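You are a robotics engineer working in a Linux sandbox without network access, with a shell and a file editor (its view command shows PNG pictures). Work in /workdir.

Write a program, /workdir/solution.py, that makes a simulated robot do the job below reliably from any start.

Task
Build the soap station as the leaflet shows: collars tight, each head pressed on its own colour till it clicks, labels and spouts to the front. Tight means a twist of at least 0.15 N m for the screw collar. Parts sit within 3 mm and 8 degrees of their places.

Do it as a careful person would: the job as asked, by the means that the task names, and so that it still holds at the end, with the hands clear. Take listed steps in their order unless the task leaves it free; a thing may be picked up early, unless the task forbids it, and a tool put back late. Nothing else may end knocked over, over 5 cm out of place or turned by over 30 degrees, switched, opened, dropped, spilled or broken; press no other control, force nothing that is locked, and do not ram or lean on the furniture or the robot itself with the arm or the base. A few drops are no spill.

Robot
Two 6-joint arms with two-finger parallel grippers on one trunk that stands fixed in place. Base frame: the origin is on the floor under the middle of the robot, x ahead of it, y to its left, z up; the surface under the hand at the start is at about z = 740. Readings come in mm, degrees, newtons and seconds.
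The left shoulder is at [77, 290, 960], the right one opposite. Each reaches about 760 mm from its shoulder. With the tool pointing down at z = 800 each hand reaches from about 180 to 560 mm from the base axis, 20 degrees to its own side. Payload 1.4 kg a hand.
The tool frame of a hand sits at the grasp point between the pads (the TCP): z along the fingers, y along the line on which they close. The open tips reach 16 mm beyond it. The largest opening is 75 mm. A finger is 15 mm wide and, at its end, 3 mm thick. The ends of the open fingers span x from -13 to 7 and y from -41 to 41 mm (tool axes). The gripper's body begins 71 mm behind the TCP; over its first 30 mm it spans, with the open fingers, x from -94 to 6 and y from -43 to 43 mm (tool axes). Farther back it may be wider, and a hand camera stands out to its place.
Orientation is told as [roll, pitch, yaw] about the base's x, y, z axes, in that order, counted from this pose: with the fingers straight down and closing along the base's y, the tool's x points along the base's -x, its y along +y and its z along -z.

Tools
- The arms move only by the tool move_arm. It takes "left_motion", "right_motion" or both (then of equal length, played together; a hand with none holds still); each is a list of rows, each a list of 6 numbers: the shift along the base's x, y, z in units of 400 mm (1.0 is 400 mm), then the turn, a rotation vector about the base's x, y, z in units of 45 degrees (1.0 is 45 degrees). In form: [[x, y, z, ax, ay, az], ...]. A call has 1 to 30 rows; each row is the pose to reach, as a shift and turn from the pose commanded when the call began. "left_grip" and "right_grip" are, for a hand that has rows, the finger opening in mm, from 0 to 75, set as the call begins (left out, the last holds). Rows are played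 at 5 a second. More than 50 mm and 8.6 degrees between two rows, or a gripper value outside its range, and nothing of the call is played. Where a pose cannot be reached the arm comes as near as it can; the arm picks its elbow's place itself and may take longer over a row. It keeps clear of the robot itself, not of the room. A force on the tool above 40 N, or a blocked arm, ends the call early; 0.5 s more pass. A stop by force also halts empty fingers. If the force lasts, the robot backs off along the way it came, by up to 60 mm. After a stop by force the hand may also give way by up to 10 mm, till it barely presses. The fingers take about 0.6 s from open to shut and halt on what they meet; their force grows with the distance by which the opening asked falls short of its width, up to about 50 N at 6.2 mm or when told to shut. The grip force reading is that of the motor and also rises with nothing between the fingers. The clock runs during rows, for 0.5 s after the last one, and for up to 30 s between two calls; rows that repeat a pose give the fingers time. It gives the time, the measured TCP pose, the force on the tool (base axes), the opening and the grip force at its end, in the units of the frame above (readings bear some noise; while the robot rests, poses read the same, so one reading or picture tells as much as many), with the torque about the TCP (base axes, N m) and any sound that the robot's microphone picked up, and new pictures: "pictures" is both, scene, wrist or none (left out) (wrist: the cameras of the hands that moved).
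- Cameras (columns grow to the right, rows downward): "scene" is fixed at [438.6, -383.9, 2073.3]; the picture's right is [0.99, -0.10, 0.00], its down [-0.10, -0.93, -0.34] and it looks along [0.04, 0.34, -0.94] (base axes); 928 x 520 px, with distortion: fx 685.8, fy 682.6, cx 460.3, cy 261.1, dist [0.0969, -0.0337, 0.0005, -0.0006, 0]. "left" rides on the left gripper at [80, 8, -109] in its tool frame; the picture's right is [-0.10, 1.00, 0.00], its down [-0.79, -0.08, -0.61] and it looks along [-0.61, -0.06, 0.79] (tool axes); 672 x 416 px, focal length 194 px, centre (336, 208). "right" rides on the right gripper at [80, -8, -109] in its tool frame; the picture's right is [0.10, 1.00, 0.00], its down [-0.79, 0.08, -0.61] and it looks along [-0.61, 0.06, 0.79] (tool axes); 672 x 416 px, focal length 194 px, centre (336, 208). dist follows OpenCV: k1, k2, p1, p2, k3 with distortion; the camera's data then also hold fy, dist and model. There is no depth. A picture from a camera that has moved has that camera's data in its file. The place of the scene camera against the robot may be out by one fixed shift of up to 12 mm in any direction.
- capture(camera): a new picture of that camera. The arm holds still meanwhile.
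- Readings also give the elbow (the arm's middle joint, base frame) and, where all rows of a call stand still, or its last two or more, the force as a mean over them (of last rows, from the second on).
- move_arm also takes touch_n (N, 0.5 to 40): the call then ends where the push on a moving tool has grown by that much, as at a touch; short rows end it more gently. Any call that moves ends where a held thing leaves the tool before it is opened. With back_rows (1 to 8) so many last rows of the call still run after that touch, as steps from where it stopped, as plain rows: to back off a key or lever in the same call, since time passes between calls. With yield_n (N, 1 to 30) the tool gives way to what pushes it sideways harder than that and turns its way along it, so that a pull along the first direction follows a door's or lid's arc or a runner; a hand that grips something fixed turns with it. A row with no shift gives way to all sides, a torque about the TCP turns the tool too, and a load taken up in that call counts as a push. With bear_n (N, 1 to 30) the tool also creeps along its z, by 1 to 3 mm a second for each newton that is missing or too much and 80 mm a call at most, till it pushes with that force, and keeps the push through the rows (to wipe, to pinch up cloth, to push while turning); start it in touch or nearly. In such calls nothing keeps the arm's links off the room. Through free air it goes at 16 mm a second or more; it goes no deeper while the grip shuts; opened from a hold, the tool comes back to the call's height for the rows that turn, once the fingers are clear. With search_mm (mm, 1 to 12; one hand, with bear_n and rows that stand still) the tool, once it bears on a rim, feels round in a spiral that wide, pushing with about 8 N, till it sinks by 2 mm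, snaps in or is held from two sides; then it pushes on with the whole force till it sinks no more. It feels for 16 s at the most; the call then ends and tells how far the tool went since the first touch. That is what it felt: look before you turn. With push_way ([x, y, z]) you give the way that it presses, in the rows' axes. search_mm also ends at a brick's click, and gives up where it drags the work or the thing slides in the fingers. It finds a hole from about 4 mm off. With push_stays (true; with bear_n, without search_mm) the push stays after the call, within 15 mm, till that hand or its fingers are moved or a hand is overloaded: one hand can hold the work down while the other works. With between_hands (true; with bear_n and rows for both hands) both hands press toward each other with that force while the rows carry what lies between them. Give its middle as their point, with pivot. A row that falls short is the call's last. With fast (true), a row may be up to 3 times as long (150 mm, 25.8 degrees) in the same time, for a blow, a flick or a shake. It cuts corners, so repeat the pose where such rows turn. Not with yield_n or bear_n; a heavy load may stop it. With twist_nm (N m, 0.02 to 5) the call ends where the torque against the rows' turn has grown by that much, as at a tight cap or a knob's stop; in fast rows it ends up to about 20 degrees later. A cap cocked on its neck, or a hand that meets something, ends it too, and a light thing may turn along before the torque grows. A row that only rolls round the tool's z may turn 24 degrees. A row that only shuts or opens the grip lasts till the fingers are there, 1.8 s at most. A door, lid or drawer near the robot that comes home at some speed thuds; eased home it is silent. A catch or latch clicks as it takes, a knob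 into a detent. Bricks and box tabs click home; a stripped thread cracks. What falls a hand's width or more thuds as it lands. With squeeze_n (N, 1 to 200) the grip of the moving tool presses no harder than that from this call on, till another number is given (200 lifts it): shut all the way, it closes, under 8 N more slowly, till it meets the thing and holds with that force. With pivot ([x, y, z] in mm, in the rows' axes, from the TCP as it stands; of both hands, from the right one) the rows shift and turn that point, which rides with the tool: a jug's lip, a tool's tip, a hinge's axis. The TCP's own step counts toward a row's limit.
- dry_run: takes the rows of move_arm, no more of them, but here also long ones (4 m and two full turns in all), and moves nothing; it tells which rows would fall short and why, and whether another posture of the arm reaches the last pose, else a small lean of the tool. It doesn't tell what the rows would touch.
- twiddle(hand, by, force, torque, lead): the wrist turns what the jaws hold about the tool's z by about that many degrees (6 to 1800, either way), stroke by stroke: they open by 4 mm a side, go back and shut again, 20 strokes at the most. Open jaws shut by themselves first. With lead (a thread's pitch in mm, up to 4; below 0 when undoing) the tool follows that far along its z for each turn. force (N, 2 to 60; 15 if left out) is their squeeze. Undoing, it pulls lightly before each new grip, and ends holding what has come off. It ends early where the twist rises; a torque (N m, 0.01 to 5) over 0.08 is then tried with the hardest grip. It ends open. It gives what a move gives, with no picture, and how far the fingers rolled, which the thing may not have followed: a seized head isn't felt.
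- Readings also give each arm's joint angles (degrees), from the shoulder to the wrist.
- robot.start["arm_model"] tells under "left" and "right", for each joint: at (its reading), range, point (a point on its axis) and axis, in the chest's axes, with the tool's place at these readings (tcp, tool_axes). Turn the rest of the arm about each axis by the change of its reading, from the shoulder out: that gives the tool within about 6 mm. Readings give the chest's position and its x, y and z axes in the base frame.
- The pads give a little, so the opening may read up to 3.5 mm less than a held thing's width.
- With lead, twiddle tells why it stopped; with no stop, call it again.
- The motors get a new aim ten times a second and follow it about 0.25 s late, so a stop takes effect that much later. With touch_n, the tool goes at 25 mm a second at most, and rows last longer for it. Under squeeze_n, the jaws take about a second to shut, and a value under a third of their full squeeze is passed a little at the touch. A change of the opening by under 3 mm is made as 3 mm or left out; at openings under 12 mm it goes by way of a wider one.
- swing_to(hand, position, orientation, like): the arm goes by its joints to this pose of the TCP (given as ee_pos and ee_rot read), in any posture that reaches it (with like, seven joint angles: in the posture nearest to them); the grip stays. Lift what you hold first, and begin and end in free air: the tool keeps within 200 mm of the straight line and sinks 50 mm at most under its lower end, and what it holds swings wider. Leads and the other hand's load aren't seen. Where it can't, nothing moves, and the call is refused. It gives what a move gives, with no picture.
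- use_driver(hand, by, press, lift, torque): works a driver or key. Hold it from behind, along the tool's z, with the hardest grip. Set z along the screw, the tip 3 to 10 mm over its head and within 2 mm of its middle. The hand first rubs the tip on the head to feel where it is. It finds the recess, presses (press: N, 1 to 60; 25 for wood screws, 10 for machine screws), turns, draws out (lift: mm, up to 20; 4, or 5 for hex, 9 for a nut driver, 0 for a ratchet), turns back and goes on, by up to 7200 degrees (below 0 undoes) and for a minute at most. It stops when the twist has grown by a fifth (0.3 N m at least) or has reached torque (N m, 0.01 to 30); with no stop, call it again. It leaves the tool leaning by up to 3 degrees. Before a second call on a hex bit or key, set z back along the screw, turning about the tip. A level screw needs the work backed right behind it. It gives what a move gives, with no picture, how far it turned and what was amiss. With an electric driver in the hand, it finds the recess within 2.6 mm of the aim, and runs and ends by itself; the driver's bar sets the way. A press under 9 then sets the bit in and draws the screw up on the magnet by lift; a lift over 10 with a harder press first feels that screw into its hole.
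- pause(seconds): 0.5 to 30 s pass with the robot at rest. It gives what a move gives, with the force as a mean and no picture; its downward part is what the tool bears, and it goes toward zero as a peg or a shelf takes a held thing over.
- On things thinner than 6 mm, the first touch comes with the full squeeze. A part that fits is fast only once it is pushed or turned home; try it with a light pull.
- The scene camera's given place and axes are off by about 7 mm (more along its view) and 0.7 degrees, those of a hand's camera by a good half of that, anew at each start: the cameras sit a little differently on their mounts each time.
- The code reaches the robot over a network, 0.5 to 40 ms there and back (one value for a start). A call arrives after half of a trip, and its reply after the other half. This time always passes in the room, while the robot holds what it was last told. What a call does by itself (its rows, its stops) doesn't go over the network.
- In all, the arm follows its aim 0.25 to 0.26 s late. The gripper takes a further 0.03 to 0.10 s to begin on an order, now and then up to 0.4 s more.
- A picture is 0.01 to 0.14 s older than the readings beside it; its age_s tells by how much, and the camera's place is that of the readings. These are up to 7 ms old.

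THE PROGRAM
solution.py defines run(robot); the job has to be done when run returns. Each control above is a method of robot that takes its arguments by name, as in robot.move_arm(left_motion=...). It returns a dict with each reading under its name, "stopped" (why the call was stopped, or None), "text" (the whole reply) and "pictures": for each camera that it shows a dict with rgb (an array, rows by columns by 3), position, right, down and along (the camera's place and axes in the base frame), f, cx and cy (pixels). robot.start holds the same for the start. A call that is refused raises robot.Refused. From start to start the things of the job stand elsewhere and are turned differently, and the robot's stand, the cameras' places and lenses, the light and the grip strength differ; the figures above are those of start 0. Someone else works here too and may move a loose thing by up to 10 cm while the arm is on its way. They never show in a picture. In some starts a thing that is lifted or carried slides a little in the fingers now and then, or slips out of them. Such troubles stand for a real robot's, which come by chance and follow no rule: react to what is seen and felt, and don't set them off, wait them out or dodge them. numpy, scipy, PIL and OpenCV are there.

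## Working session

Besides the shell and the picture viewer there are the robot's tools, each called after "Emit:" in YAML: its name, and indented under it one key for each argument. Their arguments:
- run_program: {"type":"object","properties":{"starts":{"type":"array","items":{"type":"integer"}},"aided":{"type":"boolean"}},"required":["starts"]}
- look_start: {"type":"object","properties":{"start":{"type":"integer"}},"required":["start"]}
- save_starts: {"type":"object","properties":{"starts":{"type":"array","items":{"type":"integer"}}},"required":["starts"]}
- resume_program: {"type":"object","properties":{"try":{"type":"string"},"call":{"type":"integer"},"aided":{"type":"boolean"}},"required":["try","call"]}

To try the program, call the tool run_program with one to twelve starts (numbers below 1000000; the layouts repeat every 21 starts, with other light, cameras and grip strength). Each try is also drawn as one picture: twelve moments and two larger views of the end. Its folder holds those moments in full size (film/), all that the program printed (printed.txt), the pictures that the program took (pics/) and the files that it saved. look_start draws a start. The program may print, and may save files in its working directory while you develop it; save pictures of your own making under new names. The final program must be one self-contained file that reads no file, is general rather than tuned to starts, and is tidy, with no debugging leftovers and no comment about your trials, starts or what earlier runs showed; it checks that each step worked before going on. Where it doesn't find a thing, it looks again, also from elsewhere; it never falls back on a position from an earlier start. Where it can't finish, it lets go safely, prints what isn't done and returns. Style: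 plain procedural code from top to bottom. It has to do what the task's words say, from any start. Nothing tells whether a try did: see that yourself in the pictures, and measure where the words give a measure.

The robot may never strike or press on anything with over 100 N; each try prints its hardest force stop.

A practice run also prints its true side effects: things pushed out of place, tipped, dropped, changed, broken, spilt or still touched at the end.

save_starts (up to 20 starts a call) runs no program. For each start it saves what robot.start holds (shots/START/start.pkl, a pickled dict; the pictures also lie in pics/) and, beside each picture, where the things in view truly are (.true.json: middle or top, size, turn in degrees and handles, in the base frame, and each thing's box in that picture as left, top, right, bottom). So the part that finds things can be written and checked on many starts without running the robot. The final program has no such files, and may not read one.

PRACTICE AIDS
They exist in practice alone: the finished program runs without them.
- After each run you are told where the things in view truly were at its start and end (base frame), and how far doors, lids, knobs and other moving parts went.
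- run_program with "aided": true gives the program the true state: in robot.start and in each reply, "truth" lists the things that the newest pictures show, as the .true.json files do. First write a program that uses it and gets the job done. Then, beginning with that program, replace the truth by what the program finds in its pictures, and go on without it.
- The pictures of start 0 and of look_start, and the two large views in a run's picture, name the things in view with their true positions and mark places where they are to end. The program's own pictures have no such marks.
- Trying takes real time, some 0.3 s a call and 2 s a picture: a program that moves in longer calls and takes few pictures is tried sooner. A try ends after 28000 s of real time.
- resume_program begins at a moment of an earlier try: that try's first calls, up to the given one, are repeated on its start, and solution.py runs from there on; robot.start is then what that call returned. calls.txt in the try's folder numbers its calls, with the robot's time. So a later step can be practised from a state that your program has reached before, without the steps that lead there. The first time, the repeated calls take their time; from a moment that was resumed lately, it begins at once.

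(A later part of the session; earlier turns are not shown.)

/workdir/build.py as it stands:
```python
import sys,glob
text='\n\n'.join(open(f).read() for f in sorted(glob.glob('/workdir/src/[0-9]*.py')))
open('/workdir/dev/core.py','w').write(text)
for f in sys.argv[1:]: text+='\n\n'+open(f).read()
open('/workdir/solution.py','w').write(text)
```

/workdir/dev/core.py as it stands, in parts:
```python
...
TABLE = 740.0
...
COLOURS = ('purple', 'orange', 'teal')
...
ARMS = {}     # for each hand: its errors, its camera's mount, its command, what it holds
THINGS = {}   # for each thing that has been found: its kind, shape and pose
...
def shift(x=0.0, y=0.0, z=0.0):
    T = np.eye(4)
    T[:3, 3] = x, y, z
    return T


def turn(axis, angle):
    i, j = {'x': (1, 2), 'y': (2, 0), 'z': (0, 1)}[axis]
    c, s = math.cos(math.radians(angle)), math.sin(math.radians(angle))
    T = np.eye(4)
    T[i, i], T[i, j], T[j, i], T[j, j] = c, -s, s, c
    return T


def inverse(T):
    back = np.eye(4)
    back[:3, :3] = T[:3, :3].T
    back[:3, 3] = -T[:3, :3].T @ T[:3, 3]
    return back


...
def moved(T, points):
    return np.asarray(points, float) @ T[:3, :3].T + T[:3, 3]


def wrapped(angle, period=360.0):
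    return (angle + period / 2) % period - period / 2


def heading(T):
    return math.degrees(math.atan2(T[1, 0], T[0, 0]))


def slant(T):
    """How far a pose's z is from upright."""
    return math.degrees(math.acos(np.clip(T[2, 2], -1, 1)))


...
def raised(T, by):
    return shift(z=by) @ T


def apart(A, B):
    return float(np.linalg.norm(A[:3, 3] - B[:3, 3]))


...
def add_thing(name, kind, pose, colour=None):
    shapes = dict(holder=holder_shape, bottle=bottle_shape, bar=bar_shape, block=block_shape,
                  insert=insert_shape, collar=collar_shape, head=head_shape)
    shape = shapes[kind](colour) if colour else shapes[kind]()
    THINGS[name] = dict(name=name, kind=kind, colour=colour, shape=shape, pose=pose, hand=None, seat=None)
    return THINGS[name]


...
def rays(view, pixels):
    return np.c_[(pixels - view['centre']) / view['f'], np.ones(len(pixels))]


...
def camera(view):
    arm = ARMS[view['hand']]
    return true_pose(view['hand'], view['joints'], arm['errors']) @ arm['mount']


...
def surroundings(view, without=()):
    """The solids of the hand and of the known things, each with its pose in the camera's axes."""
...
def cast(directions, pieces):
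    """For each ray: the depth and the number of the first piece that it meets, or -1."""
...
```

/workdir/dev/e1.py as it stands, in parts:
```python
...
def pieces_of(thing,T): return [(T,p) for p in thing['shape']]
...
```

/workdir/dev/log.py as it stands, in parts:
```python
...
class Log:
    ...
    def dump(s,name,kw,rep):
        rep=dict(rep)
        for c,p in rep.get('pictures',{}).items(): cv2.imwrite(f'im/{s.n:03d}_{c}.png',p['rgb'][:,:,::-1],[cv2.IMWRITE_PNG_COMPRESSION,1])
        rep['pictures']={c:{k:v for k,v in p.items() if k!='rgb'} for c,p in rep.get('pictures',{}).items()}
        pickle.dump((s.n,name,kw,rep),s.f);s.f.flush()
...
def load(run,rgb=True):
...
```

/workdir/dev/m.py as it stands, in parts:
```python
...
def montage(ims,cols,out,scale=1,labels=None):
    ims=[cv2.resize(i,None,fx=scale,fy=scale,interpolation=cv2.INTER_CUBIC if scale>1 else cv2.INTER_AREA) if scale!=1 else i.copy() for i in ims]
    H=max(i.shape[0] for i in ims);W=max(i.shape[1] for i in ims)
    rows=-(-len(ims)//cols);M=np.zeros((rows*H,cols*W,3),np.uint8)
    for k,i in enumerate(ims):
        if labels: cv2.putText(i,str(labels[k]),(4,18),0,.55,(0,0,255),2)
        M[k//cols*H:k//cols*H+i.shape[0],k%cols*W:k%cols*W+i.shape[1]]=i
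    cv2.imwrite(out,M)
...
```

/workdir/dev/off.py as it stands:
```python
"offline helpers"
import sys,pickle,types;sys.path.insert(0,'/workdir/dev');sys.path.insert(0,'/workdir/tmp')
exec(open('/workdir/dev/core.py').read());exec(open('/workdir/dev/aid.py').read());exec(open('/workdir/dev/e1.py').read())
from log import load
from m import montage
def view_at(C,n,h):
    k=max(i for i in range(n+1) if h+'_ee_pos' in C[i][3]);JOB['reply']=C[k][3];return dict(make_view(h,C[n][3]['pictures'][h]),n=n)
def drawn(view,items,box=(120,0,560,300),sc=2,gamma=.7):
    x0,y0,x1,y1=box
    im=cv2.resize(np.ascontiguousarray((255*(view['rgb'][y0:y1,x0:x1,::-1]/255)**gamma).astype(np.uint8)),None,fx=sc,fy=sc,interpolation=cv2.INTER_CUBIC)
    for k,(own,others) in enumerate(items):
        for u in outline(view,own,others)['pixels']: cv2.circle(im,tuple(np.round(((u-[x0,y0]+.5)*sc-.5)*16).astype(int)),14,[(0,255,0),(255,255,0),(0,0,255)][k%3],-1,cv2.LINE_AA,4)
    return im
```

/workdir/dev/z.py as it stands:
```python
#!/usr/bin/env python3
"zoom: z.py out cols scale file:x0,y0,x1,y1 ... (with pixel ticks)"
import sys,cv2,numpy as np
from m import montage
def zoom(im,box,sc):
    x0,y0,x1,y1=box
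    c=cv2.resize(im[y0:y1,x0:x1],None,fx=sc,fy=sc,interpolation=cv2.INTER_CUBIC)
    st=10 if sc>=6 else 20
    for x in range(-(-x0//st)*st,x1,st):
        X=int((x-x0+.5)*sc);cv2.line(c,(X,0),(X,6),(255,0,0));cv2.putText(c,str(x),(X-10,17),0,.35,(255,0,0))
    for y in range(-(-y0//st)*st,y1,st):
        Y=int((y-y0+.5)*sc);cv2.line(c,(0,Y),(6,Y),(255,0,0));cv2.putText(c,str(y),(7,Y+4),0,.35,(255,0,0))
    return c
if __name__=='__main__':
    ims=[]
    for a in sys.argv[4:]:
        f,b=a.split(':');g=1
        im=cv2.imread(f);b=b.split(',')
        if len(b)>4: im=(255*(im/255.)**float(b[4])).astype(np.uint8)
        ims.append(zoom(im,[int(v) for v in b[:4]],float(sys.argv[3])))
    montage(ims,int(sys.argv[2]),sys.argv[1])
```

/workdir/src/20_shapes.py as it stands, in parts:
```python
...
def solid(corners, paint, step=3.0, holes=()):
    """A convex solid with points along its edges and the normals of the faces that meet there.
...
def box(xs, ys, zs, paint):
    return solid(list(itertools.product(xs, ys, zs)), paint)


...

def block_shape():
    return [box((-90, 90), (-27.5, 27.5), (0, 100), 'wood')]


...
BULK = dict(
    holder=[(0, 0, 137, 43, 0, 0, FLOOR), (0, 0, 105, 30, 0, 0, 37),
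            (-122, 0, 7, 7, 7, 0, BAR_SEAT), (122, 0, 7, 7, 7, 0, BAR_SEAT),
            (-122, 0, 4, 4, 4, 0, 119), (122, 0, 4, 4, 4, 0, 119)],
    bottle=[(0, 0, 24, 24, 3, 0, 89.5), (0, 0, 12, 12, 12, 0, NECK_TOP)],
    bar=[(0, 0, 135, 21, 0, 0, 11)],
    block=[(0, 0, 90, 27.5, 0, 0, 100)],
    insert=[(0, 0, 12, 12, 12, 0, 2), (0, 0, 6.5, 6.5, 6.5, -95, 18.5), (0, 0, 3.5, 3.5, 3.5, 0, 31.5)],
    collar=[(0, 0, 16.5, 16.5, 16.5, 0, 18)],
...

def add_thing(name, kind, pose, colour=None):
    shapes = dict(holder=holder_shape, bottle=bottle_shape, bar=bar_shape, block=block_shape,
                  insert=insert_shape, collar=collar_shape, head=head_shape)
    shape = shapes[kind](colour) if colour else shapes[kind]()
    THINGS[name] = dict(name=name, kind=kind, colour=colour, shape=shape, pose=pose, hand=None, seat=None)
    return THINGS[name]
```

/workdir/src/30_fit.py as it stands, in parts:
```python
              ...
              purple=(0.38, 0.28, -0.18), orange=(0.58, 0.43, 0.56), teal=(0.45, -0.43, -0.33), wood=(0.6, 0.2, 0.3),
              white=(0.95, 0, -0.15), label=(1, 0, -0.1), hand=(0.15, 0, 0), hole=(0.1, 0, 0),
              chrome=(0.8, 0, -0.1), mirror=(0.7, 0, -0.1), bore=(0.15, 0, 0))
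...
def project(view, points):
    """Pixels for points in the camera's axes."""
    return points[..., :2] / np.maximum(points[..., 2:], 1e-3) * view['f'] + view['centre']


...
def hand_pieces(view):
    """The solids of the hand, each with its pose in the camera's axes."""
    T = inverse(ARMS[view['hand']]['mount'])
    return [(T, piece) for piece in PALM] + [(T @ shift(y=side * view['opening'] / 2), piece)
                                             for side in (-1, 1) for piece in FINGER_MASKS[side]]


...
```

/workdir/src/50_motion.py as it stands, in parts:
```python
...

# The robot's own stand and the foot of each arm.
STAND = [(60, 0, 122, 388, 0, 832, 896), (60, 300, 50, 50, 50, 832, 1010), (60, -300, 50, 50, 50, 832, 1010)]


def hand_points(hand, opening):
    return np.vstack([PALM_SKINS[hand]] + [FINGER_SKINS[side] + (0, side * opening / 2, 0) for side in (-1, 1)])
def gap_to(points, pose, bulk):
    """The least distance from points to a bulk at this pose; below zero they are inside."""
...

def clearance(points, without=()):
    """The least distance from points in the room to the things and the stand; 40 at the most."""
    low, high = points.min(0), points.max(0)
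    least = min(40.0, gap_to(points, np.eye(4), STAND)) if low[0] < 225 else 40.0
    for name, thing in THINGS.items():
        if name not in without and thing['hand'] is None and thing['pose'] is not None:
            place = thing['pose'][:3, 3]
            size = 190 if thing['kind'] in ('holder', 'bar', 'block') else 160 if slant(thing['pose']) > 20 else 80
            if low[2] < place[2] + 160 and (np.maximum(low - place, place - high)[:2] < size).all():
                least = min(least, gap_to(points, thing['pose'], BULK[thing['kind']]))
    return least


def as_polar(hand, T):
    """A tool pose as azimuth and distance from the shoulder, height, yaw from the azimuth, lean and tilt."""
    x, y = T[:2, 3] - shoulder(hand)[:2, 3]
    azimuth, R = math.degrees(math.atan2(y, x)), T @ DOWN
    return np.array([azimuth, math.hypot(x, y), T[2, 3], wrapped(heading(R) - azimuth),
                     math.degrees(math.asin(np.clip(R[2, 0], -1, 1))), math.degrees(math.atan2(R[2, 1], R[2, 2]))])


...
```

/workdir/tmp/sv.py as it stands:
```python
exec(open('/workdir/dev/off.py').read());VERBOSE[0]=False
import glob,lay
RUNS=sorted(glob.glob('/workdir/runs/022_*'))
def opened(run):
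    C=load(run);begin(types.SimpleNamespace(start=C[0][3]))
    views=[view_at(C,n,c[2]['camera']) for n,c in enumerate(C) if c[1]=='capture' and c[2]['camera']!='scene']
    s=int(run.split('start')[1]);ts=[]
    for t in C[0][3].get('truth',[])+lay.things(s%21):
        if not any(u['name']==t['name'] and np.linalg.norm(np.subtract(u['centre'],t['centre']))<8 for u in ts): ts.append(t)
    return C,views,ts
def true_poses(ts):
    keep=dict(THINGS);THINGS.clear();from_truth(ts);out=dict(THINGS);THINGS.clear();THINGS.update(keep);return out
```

```bash
cd /workdir && cat >> tmp/sv.py <<'EOF'
def calibrated(run,things=True):
    C,views,ts=opened(run);L,R,T=pickle.load(open('/workdir/tmp/cal22.pkl','rb'))[run]
    ARMS['left'].update(L);ARMS['right'].update(R)
    if 'block' not in T:
        P=[T[f'insert {i}'][2] for i in (1,2,3)];d=max((a[:2,3]-b[:2,3] for a in P for b in P),key=np.linalg.norm)
        T['block']=('block',None,shift(*np.mean([p[:2,3] for p in P],0),740)@turn('z',math.degrees(math.atan2(d[1],d[0]))))
    for n,(k,c,p) in T.items():
        if things or n=='holder': add_thing(n,k,p,c)
    return views,T
EOF
cat > tmp/d2.py <<'EOF'
exec(open('/workdir/tmp/sv.py').read())
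D={}
for run in RUNS:
    views,T=calibrated(run)
    px=np.mgrid[0:416:2,0:672:2][::-1].reshape(2,-1).T.astype(float)
    for v in views[::2]:
        P=surroundings(v);d,hit=cast(rays(v,px),P)
        names=np.array([p['paint'] for _,p in P]+['table'])[hit]
        E=camera(v);r=rays(v,px)@E[:3,:3].T;t=(740-E[2,3])/np.minimum(r[:,2],-1e-3);X=E[:3,3]+r*t[:,None]
        names[(names=='table')&~((X[:,0]>380)&(X[:,0]<600)&(np.abs(X[:,1])<330))]='x'
        names=names.reshape(208,336)
        for p in set(names.ravel())-{'x'}:
            m=ndimage.binary_erosion(names==p,iterations=3 if p=='table' else 1)
            a=v['tones'][::2,::2][m]
            if len(a): D.setdefault(p,[]).append(a[np.random.randint(len(a),size=min(len(a),300))])
D={p:np.vstack(a) for p,a in D.items()};pickle.dump(D,open('tmp/paints.pkl','wb'))
np.set_printoptions(precision=2)
for p,a in D.items():
    f=np.c_[np.log(a[:,0]+.05),a[:,1:]/(a[:,:1]+.1)]
    print(f'{p:8}',len(a),*[np.percentile(f[:,k],(3,16,50,84,97)) for k in range(3)])
EOF
time python tmp/d2.py
```

```text
black    23907 [-2.92 -2.65 -1.66 -1.3  -1.03] [-0.06 -0.02  0.01  0.05  0.11] [-0.14 -0.1  -0.04  0.04  0.15]
post     9466 [-1.02 -0.6  -0.35 -0.21 -0.01] [-0.03 -0.01  0.02  0.04  0.06] [-0.14 -0.08  0.01  0.06  0.1 ]
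chrome   2249 [-0.6  -0.46 -0.3  -0.15 -0.04] [-0.    0.01  0.03  0.05  0.07] [-0.    0.05  0.09  0.12  0.16]
hand     29700 [-2.57 -1.81 -1.31  0.03  0.17] [-0.06 -0.02  0.01  0.05  0.1 ] [-0.15 -0.1  -0.04  0.07  0.16]
white    4873 [-0.47 -0.25 -0.06  0.1   0.22] [-0.03 -0.01  0.    0.03  0.18] [-0.13 -0.1  -0.05  0.    0.25]
purple   16361 [-1.64 -1.28 -1.   -0.73 -0.46] [0.19 0.32 0.43 0.5  0.57] [-0.28 -0.23 -0.14 -0.03  0.07]
orange   16751 [-1.13 -0.8  -0.58 -0.4  -0.22] [0.32 0.47 0.61 0.7  0.82] [0.36 0.6  0.75 0.82 0.93]
teal     16393 [-1.4  -1.08 -0.81 -0.57 -0.3 ] [-0.72 -0.63 -0.55 -0.4  -0.17] [-0.53 -0.45 -0.35 -0.22 -0.06]
wood     19943 [-0.97 -0.71 -0.49 -0.29 -0.11] [0.13 0.18 0.23 0.28 0.31] [0.23 0.29 0.36 0.41 0.45]
table    29700 [-0.24 -0.07  0.03  0.1   0.21] [-0.03 -0.01  0.    0.02  0.04] [-0.06 -0.02  0.01  0.05  0.09]
steel    19517 [-1.04 -0.77 -0.47 -0.08  0.2 ] [-0.05 -0.03 -0.    0.02  0.05] [-0.19 -0.15 -0.1  -0.06 -0.02]
label    3581 [-0.47 -0.15  0.03  0.12  0.18] [-0.09 -0.02  0.    0.03  0.09] [-0.1  -0.07 -0.03  0.01  0.08]
hole     1695 [-2.93 -2.65 -2.08 -1.51 -0.55] [-0.69 -0.45  0.34  0.88  1.06] [-0.5  -0.34 -0.05  0.74  0.91]
mirror   2495 [-1.04 -0.61 -0.43 -0.08  0.35] [-0.04  0.01  0.04  0.07  0.1 ] [-0.17 -0.1  -0.02  0.03  0.07]
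bore     732 [-2.75 -1.99 -1.54 -0.97 -0.35] [-0.01  0.03  0.06  0.12  0.18] [-0.09  0.04  0.13  0.23  0.33]
real	0m9.739s
user	0m9.825s
sys	0m0.112s
```

```bash
cd /workdir && python - <<'EOF'
import json,glob
for s in range(40):
    for t in json.load(open(f'shots/{s}/pics/000_scene.true.json'))['things']+json.load(open(f'shots/{s}/pics/000_left.true.json'))['things']+json.load(open(f'shots/{s}/pics/000_right.true.json'))['things']:
        if t['name'] not in ('soap station holder','locking bar','pump insert','screw collar','pump head','bar rest','pump holder') and 'bottle' not in t['name']: print(s,{k:v for k,v in t.items() if k!='box'})
EOF
cd dev && python z.py ../tmp/a.png 2 2.2 ../runs/022_start42/im/005_left.png:330,40,660,280 ../runs/022_start42/im/013_left.png:330,100,660,340 ../runs/022_start61/im/007_left.png:330,100,660,416 ../runs/022_start61/im/017_left.png:0,0,400,330
```

```text
19 {'name': 'soap station leaflet', 'centre': [738.0, 349.0, 873.0], 'size': [420.0, 193.0, 265.0], 'yaw': -40.0, 'tilt': 0, 'foot_top_z': [740.0, 1005.0]}
19 {'name': 'soap station leaflet', 'centre': [738.0, 349.0, 873.0], 'size': [420.0, 193.0, 265.0], 'yaw': -40.0, 'tilt': 0, 'foot_top_z': [740.0, 1005.0]}
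19 {'name': 'soap station leaflet', 'centre': [738.0, 349.0, 873.0], 'size': [420.0, 193.0, 265.0], 'yaw': -40.0, 'tilt': 0, 'foot_top_z': [740.0, 1005.0]}
```

View /workdir/tmp/a.png

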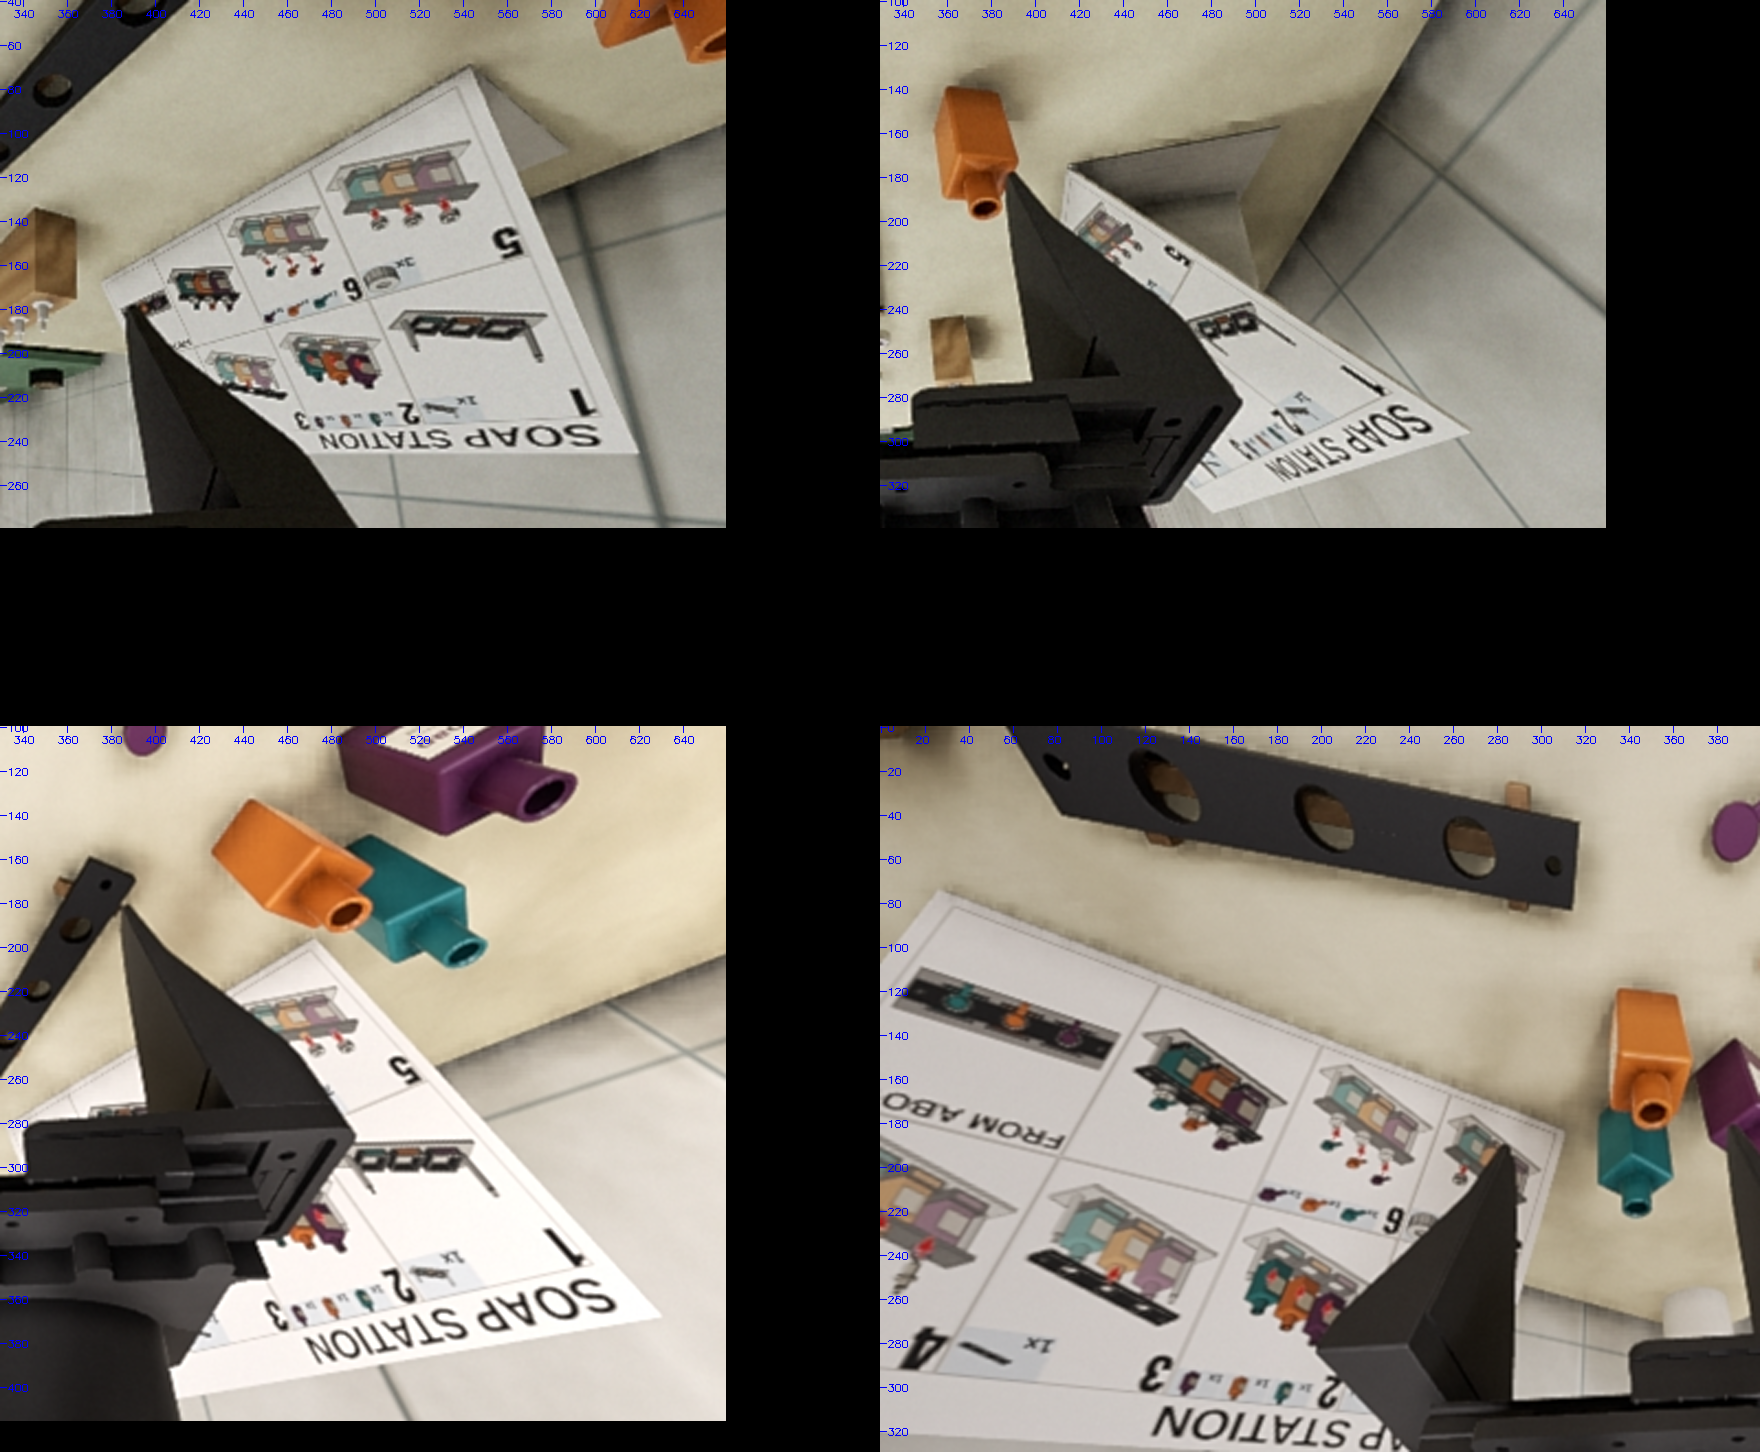

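```bash
cd /workdir && python - <<'EOF'
s=open('src/20_shapes.py').read()
s=s.replace('''def block_shape():
    return [box((-90, 90), (-27.5, 27.5), (0, 100), 'wood')]
''','''def rest_shape():
    return [box((-106, 106), (-6, 6), (0, 12), 'wood')] + [box((x - 6, x + 6), (-30, 30), (0, 12), 'wood')
                                                           for x in (-100, 100)]


def block_shape():
    return [box((-90, 90), (-27.5, 27.5), (0, 100), 'wood')]


def leaflet_shape():
    """It leans back, towards +y, from its lower edge."""
    return [solid([(x, y, z) for x in (-210, 210) for y, z in ((0, 0), (135, 265), (135, 0))], 'paper', 9)]


def stand_shape():
    return [box((-62, 182), (-388, 388), (832, 896), 'black')]
''')
s=s.replace('''    block=[(0, 0, 90, 27.5, 0, 0, 100)],
''','''    rest=[(0, 0, 106, 6, 0, 0, 12), (-100, 0, 6, 30, 0, 0, 12), (100, 0, 6, 30, 0, 0, 12)],
    block=[(0, 0, 90, 27.5, 0, 0, 100)],
    leaflet=[(0, z / 2 + 50, 220, 60, 0, z, z + 45) for z in range(0, 270, 45)],
    stand=[(60, 0, 122, 388, 0, 832, 896), (60, 300, 50, 50, 50, 832, 1010), (60, -300, 50, 50, 50, 832, 1010)],
''')
s=s.replace('''def add_thing(name, kind, pose, colour=None):
    shapes = dict(holder=holder_shape, bottle=bottle_shape, bar=bar_shape, block=block_shape,
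                  insert=insert_shape, collar=collar_shape, head=head_shape)
    shape = shapes[kind](colour) if colour else shapes[kind]()
    THINGS[name] = dict(name=name, kind=kind, colour=colour, shape=shape, pose=pose, hand=None, seat=None)
''','''def add_thing(name, kind, pose=None, colour=None):
    """Note a thing. Its pose is None while it is not known; its seat is its pose on the holder, once fitted."""
    shapes = dict(holder=holder_shape, bottle=bottle_shape, bar=bar_shape, rest=rest_shape, block=block_shape,
                  insert=insert_shape, collar=collar_shape, head=head_shape, leaflet=leaflet_shape, stand=stand_shape)
    shape = shapes[kind](colour) if colour else shapes[kind]()
    size = max(np.linalg.norm(piece['corners'], axis=1).max() for piece in shape)
    THINGS[name] = dict(name=name, kind=kind, colour=colour, shape=shape, size=size, pose=pose, hand=None, seat=None)
''')
open('src/20_shapes.py','w').write(s)
s=open('src/30_fit.py').read()
s=s.replace("white=(0.95, 0, -0.15), label=(1, 0, -0.1),","white=(0.95, 0, -0.15), label=(1, 0, -0.1), paper=(1, 0, -0.12),")
open('src/30_fit.py','w').write(s)
s=open('src/50_motion.py').read()
s=s.replace('''# The robot's own stand and the foot of each arm.
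STAND = [(60, 0, 122, 388, 0, 832, 896), (60, 300, 50, 50, 50, 832, 1010), (60, -300, 50, 50, 50, 832, 1010)]


''','')
a=s.index('def clearance');b=s.index('def as_polar')
s=s[:a]+'''def clearance(points, without=()):
    """The least distance from points in the room to the things; 40 at the most."""
    low, high, least = points.min(0), points.max(0), 40.0
    for name, thing in THINGS.items():
        if name not in without and thing['hand'] is None and thing['pose'] is not None:
            place = thing['pose'][:3, 3]
            if math.hypot(*np.maximum(np.maximum(low - place, place - high), 0)) < thing['size'] + least:
                least = min(least, gap_to(points, thing['pose'], BULK[thing['kind']]))
    return least


'''+s[b:]
s=s.replace("    THINGS.clear()\n","    THINGS.clear()\n    add_thing('stand', 'stand', np.eye(4))\n")
open('src/50_motion.py','w').write(s)
EOF
cat > src/40_find.py <<'EOF'
# ---------------------------------------------------------------- finding things

# For each paint: the least and the most of brightness, of redness and of yellowness.
TINTS = dict(table=((0.62, -0.08, -0.05), (2, 0.08, 0.17)), black=((0, -0.15, -0.25), (0.33, 0.15, 0.2)),
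             purple=((0, 0.17, -1), (2, 2, 0.12)), orange=((0, 0.35, 0.52), (2, 2, 3)), teal=((0, -2, -2), (2, -0.18, -0.04)),
             wood=((0.28, 0.12, 0.2), (2, 0.35, 0.5)), label=((0.5, -0.13, -0.2), (2, 0.13, 0.12)),
             paper=((0.5, -0.1, -0.3), (2, 0.1, -0.045)), white=((0.6, -0.1, -0.3), (2, 0.1, -0.045)),
             bore=((0, -0.15, -0.25), (0.42, 0.22, 0.4)))
CELL = 4.0
PLAN = np.stack(np.meshgrid(np.arange(120, 920, CELL), np.arange(-700, 701, CELL), indexing='ij'), -1)
SYMMETRY = dict(holder=180, bottle=90, bar=180, block=180, collar=1)

# How each kind may rest on the table, the usual way first.
RESTS = dict(bar=[shift(z=12), shift()],
             bottle=[shift(), shift(-45, 0, 24) @ turn('y', 90)],
             insert=[shift(z=12) @ turn('y', 84.5)],
             collar=[shift()],
             head=[shift(), shift(z=17.7) @ turn('y', 180)])


def painted(view, paint):
    """Which pixels may show this paint. Chrome is whatever does not look like the table."""
    if paint in ('chrome', 'mirror'):
        return 1 - painted(view, 'table')
    tones = view['tones']
    return cv2.inRange(np.dstack([tones[..., 0], tones[..., 1:] / (tones[..., :1] + 0.1)]), *TINTS[paint]) / np.float32(255)


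def uncovered(view):
    """Which pixels show neither the hand nor a known thing."""
    mask = np.ones(view['tones'].shape[:2], np.uint8)
    for T, piece in surroundings(view):
        corners = moved(T, piece['corners'])
        if corners[:, 2].max() > 15:
            corners[:, 2] = np.maximum(corners[:, 2], 5)
            cv2.fillConvexPoly(mask, cv2.convexHull(project(view, corners).round().astype(np.int32)), 0)
    return cv2.erode(mask, np.ones((5, 5))).astype(np.float32)


def evidence(views, plan, slices):
    """For each (paint, height), a map over the plan: 1 where all views show the paint there, -1 where none does."""
    sums = np.zeros((len(slices), *plan.shape[:2], 2), np.float32)
    for view in views:
        free, from_room = uncovered(view), inverse(camera(view))
        layers = {paint: np.dstack([painted(view, paint) * free, free]) for paint in {paint for paint, _ in slices}}
        level = (plan @ from_room[:3, :2].T + from_room[:3, 3]).astype(np.float32)
        for total, (paint, z) in zip(sums, slices):
            points = level + np.float32((TABLE + z) * from_room[:3, 2])
            pixels = points[..., :2] / np.maximum(points[..., 2:], 1) * np.float32(view['f']) + np.float32(view['centre'])
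            weight = np.minimum(1, (1.3 * view['f']) ** 2 / np.einsum('ijk,ijk->ij', points, points)) * (points[..., 2] > 15)
            total += cv2.remap(layers[paint], pixels, None, cv2.INTER_LINEAR) * weight[..., None]
    return (2 * sums[..., 0] - sums[..., 1]) / (sums[..., 1] + 0.15)


def stencils(thing, rest):
    """Level cuts through a resting thing, as (paint, height): weights that add up to 1 on it and -1 round it."""
    paint = thing['colour'] or dict(holder='black').get(thing['kind'], thing['shape'][0]['paint'])
    pieces = [piece for piece in thing['shape'] if piece['paint'] == paint]
    corners = moved(rest, np.vstack([piece['corners'] for piece in pieces]))
    half = int(np.hypot(corners[:, 0], corners[:, 1]).max() / CELL) + 6
    cells = np.mgrid[-half:half + 1, -half:half + 1].transpose(1, 2, 0) * CELL
    low, high, cuts = corners[:, 2].min(), min(corners[:, 2].max(), 120), {}
    for z in low + (high - low) * np.array((0.15, 0.5, 0.83)):
        points = moved(inverse(rest), np.dstack([cells, np.full(cells.shape[:2], z)]))
        inside = np.any([(points @ p['planes'][:, :3].T + p['planes'][:, 3]).max(-1) < 1 for p in pieces], axis=0)
        away = ndimage.distance_transform_edt(~inside) * CELL
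        around = (away > 5) & (away < 17)
        if inside.any():
            cuts[paint, z] = np.float32(inside / inside.sum() - around / around.sum()) / 3
    if thing['kind'] == 'collar':
        radius = np.linalg.norm(cells, axis=2)
        cuts['bore', 18] = np.float32((radius < 6) / (radius < 6).sum() - (np.abs(radius - 24) < 6) / (np.abs(radius - 24) < 6).sum())
        cuts = {key: cut / 2 for key, cut in cuts.items()}
    return cuts


def candidates(thing, views, rest, centre, reach, count=3):
    """The best few (score, pose) for a thing that rests in this way within reach of a point; 2 is the top score."""
    cuts = stencils(thing, rest)
    near = np.abs(PLAN - centre[:2]) < reach + thing['size']
    plan = PLAN[near[:, 0, 0]][:, near[0, :, 1]]
    maps = evidence(views, plan, list(cuts))
    allowed = (np.linalg.norm(plan - centre[:2], axis=2) < reach) & (np.hypot(plan[..., 0] - 60, np.abs(plan[..., 1]) - 300) < 850)
    period = SYMMETRY.get(thing['kind'], 360) if slant(rest) < 45 else 360
    found = []
    for yaw in range(0, period, 4 if thing['size'] > 130 else 10):
        score = 0
        for chart, cut in zip(maps, cuts.values()):
            spin = cv2.getRotationMatrix2D((len(cut) // 2,) * 2, yaw, 1)
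            score = score + cv2.filter2D(chart, -1, cv2.warpAffine(cut, spin, cut.shape), borderType=cv2.BORDER_CONSTANT)
        peaks = np.argwhere((score == cv2.dilate(score, np.ones((9, 9)))) & allowed & (score > 0.2))
        found += [(float(score[i, j]), plan[i, j], yaw) for i, j in peaks]
    best = []
    for score, place, yaw in sorted(found, key=lambda item: -item[0]):
        if len(best) < count and all(math.dist(place, p) > 30 or abs(wrapped(yaw - a, period)) > 25 for _, p, a in best):
            best.append((score, place, yaw))
    return [(score, shift(*place, TABLE) @ turn('z', yaw) @ rest) for score, place, yaw in best]
EOF
python build.py && cat > tmp/d3.py <<'EOF'
exec(open('/workdir/tmp/sv.py').read())
ims=[]
for run in RUNS:
    views,T=calibrated(run,False);t0=time.time();out=run[-7:]
    for name,kind,col in [('leaflet','leaflet',None),('block','block',None),('bar','bar',None)]+[(c+' '+k,k,c) for k in('bottle','head') for c in COLOURS]+[('collar','collar',None)]:
        th=add_thing(name,kind,None,col)
        cs=candidates(th,views,RESTS.get(kind,[shift()])[0],np.array([450,0]),900,5 if kind=='collar' else 3)
        if kind=='leaflet':
            th['pose']=cs[0][1];out+=' leaflet '+str([(round(s,2),P[:2,3].round().tolist(),round(heading(P))) for s,P in cs])+'\n  '
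            v=views[2];ims.append(drawn(v,[(pieces_of(th,inverse(camera(v))@th['pose']),hand_pieces(v))],(0,0,672,416),1));continue
        tr=[p for n,(k,c,p) in T.items() if k==kind]
        def err(P):
            p=min(tr,key=lambda p:apart(p,P));return f"{apart(p,P):.0f}mm{wrapped(heading(P)-heading(p),SYMMETRY.get(kind,360)):+.0f}"
        out+=f" {name[:1]}{kind[:4]}:"+','.join(f'{s:.2f}@{err(P)}' for s,P in cs[:5 if kind=='collar' else 2])
        th['pose']=min(tr,key=lambda p:apart(p,cs[0][1]))
        if kind=='bar': add_thing('rest','rest',raised(th['pose'],-12))
        if kind=='block':
            for i in (1,2,3): add_thing(f'insert {i}','insert',T[f'insert {i}'][2])
    print(out,round(time.time()-t0,1))
montage(ims,3,'tmp/a.png',.9)
EOF
time python tmp/d3.py
```

```text
start42 leaflet [(0.38, [784.0, 248.0], -92), (0.37, [736.0, 180.0], -56), (0.35, [856.0, 272.0], 128)]
   bbloc:0.69@7mm-6,0.53@21mm+22 bbar:1.48@2mm-0,0.66@68mm+12 pbott:0.89@5mm-0,0.86@3mm+30 obott:0.85@8mm-15,0.80@8mm+15 tbott:0.85@1mm-4,0.84@1mm+36 phead:1.43@2mm+5,1.36@2mm+35 ohead:1.02@1mm+10,0.98@1mm+70 thead:1.35@7mm-4,1.24@7mm-44 ccoll:1.01@1mm-0,0.87@1mm-0,0.84@1mm-0,0.83@382mm-0,0.82@371mm-0 6.0
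start44 leaflet [(0.44, [752.0, 60.0], -80), (0.36, [200.0, 236.0], -96), (0.36, [368.0, 212.0], 80)]
   bbloc:0.70@11mm-0,0.53@32mm-28 bbar:1.51@1mm+1,0.84@41mm+9 pbott:0.94@3mm-6,0.91@4mm+24 obott:0.63@9mm+10,0.62@6mm+40 tbott:0.97@7mm+18,0.95@7mm-12 phead:1.41@3mm+4,1.32@3mm+134 ohead:1.37@2mm+3,1.30@2mm+93 thead:1.40@3mm-0,1.27@3mm-80 ccoll:1.30@2mm-0,1.27@2mm-0,1.17@1mm-0,0.82@374mm-0,0.80@442mm-0 6.1
start45 leaflet [(0.42, [784.0, -136.0], -92), (0.37, [712.0, -124.0], -88), (0.35, [864.0, -112.0], 96)]
   bbloc:0.68@12mm+2,0.55@62mm-86 bbar:1.61@2mm+2,0.63@42mm-14 pbott:0.70@2mm+10,0.67@5mm-30 obott:0.92@2mm-18,0.90@5mm+12 tbott:0.99@4mm-1,0.95@4mm-31 phead:1.42@4mm+13,1.33@6mm-17 ohead:1.28@4mm+5,1.20@4mm+105 thead:1.44@3mm+9,1.37@3mm-141 ccoll:1.38@1mm-0,1.29@3mm-0,1.28@1mm-0,0.83@395mm-0,0.83@533mm-0 6.1
start47 leaflet [(0.44, [740.0, 92.0], -88), (0.44, [884.0, 96.0], 92), (0.39, [852.0, 100.0], 104)]
   bbloc:0.75@8mm-4,0.53@21mm+24 bbar:1.48@2mm+2,0.78@41mm-10 pbott:0.70@5mm-11,0.70@5mm+29 obott:0.93@5mm+5,0.89@5mm-25 tbott:0.76@10mm-2,0.76@10mm+38 phead:1.36@3mm-3,1.32@3mm+167 ohead:1.38@2mm+7,1.26@2mm+97 thead:1.41@1mm-2,1.28@3mm-82 ccoll:1.48@3mm-0,1.43@3mm-0,1.32@2mm-0,0.82@438mm-0,0.80@447mm-0 6.0
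start49 leaflet [(0.41, [380.0, 696.0], 88), (0.4, [728.0, 32.0], -92), (0.4, [380.0, 204.0], 88)]
   bbloc:0.68@10mm-4,0.53@66mm+76 bbar:1.44@3mm-1,0.75@41mm+11 pbott:0.79@10mm-8,0.76@6mm+22 obott:0.99@6mm+1,0.96@6mm-29 tbott:0.85@4mm+0,0.82@4mm-30 phead:1.33@2mm+0,1.26@2mm+30 ohead:1.26@2mm+3,1.22@2mm+133 thead:1.33@3mm+10,1.23@3mm+110 ccoll:1.18@4mm+0,1.04@2mm+0,0.92@5mm+0,0.81@303mm+0,0.77@508mm+0 5.7
start51 leaflet [(0.42, [300.0, -660.0], 88), (0.39, [784.0, -72.0], -88), (0.38, [684.0, -52.0], -88)]
   bbloc:0.67@14mm+1,0.54@62mm-75 bbar:1.45@2mm+0,0.82@64mm-8 pbott:0.88@2mm+29,0.86@2mm-1 obott:0.92@2mm-1,0.88@3mm-31 tbott:0.81@1mm-20,0.80@1mm+30 phead:1.32@1mm-3,1.22@1mm+27 ohead:1.38@3mm-7,1.27@3mm-97 thead:1.40@4mm+6,1.31@4mm-154 ccoll:1.20@1mm+0,1.01@3mm+0,0.94@1mm+0,0.89@204mm+0,0.84@400mm+0 5.8
start56 leaflet [(0.45, [748.0, 232.0], -100), (0.41, [780.0, 248.0], -92), (0.41, [888.0, 208.0], 80)]
   bbloc:0.64@11mm+2,0.52@24mm+30 bbar:1.55@4mm-0,0.72@40mm+12 pbott:0.89@4mm+8,0.88@4mm-42 obott:0.80@5mm-4,0.80@5mm-44 tbott:0.94@3mm-9,0.91@1mm+21 phead:1.40@2mm+6,1.29@2mm-74 ohead:1.33@2mm-6,1.25@2mm+84 thead:1.39@2mm-4,1.30@2mm+26 ccoll:1.50@1mm-0,1.50@1mm-0,1.29@0mm-0,0.84@460mm-0,0.81@380mm-0 5.8
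start58 leaflet [(0.5, [420.0, 568.0], 0), (0.43, [588.0, 576.0], 4), (0.42, [484.0, 568.0], 0)]
   bbloc:0.69@7mm-5,0.55@64mm+87 bbar:1.60@2mm+0,0.70@41mm-12 pbott:0.64@3mm+4,0.63@3mm-26 obott:0.90@1mm-14,0.88@6mm+26 tbott:0.89@2mm-19,0.88@2mm+31 phead:1.42@2mm+2,1.31@2mm-58 ohead:1.28@1mm+5,1.21@4mm+115 thead:1.44@2mm+3,1.34@2mm+33 ccoll:1.34@3mm+0,1.31@2mm+0,1.01@2mm+0,0.85@932mm+0,0.83@418mm+0 5.9
start59 leaflet [(0.43, [744.0, 168.0], -84), (0.4, [888.0, 180.0], 96), (0.33, [748.0, 116.0], -84)]
   bbloc:0.66@11mm-0,0.53@65mm-68 bbar:1.58@2mm-0,0.69@41mm-12 pbott:0.98@5mm+11,0.94@5mm-19 obott:0.88@5mm+3,0.84@5mm-27 tbott:0.88@2mm-11,0.85@2mm+19 phead:1.44@2mm+1,1.36@2mm-159 ohead:1.33@1mm-2,1.28@1mm+28 thead:1.41@3mm-3,1.29@3mm-73 ccoll:1.41@2mm-0,1.40@1mm-0,1.11@3mm-0,0.81@315mm-0,0.80@416mm-0 5.8
start60 leaflet [(0.33, [652.0, 212.0], -52), (0.32, [616.0, 196.0], -56), (0.32, [704.0, 264.0], -8)]
   bbloc:0.59@12mm-1,0.52@8mm-29 bbar:1.40@0mm-1,0.85@68mm-5 pbott:0.98@0mm+9,0.96@0mm-41 obott:0.74@3mm+19,0.72@6mm-11 tbott:0.83@4mm-16,0.79@4mm+14 phead:1.37@2mm+3,1.24@3mm-97 ohead:1.08@3mm+5,1.04@3mm+75 thead:1.39@3mm-7,1.29@3mm-167 ccoll:1.00@3mm+0,0.83@390mm+0,0.83@208mm+0,0.81@444mm+0,0.79@665mm+0 5.7
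start61 leaflet [(0.38, [708.0, 324.0], 0), (0.38, [664.0, 260.0], -40), (0.34, [736.0, 344.0], 128)]
   bbloc:0.61@14mm-3,0.52@63mm-71 bbar:1.40@0mm-1,0.89@65mm-5 pbott:0.88@4mm-1,0.86@3mm-31 obott:0.97@6mm-3,0.94@3mm+27 tbott:0.87@4mm-1,0.86@8mm-41 phead:1.40@2mm+2,1.32@2mm-28 ohead:1.06@1mm+2,0.99@1mm-88 thead:1.40@1mm+9,1.30@1mm+119 ccoll:0.96@497mm+0,0.96@434mm+0,0.84@346mm+0,0.79@443mm+0,0.76@611mm+0 5.5
real	1m9.683s
user	1m9.717s
sys	0m0.152s
```

```bash
cd /workdir && cat > tmp/d4.py <<'EOF'
exec(open('/workdir/tmp/sv.py').read())
ims=[]
for run in [RUNS[i] for i in (0,5,9,10)]:
    views,T=calibrated(run)
    for i in (1,2,3): THINGS[f'collar {i}']['pose']=None
    M=evidence(views,PLAN,[('chrome',9),('bore',18),('paper',2)])
    for m in M:
        im=cv2.cvtColor(cv2.resize(np.uint8((m[::-1,::-1]+1)*127),None,fx=1.8,fy=1.8),cv2.COLOR_GRAY2BGR)
        for i in (1,2,3):
            x,y=T[f'collar {i}'][2][:2,3];cv2.circle(im,(int((700-y)/4*1.8+1),int((916-x)/4*1.8+1)),16,(0,0,255))
        ims.append(im)
montage(ims,3,'tmp/a.png')
EOF
time python tmp/d4.py
```

```text
real	0m5.058s
user	0m5.113s
sys	0m0.140s
```

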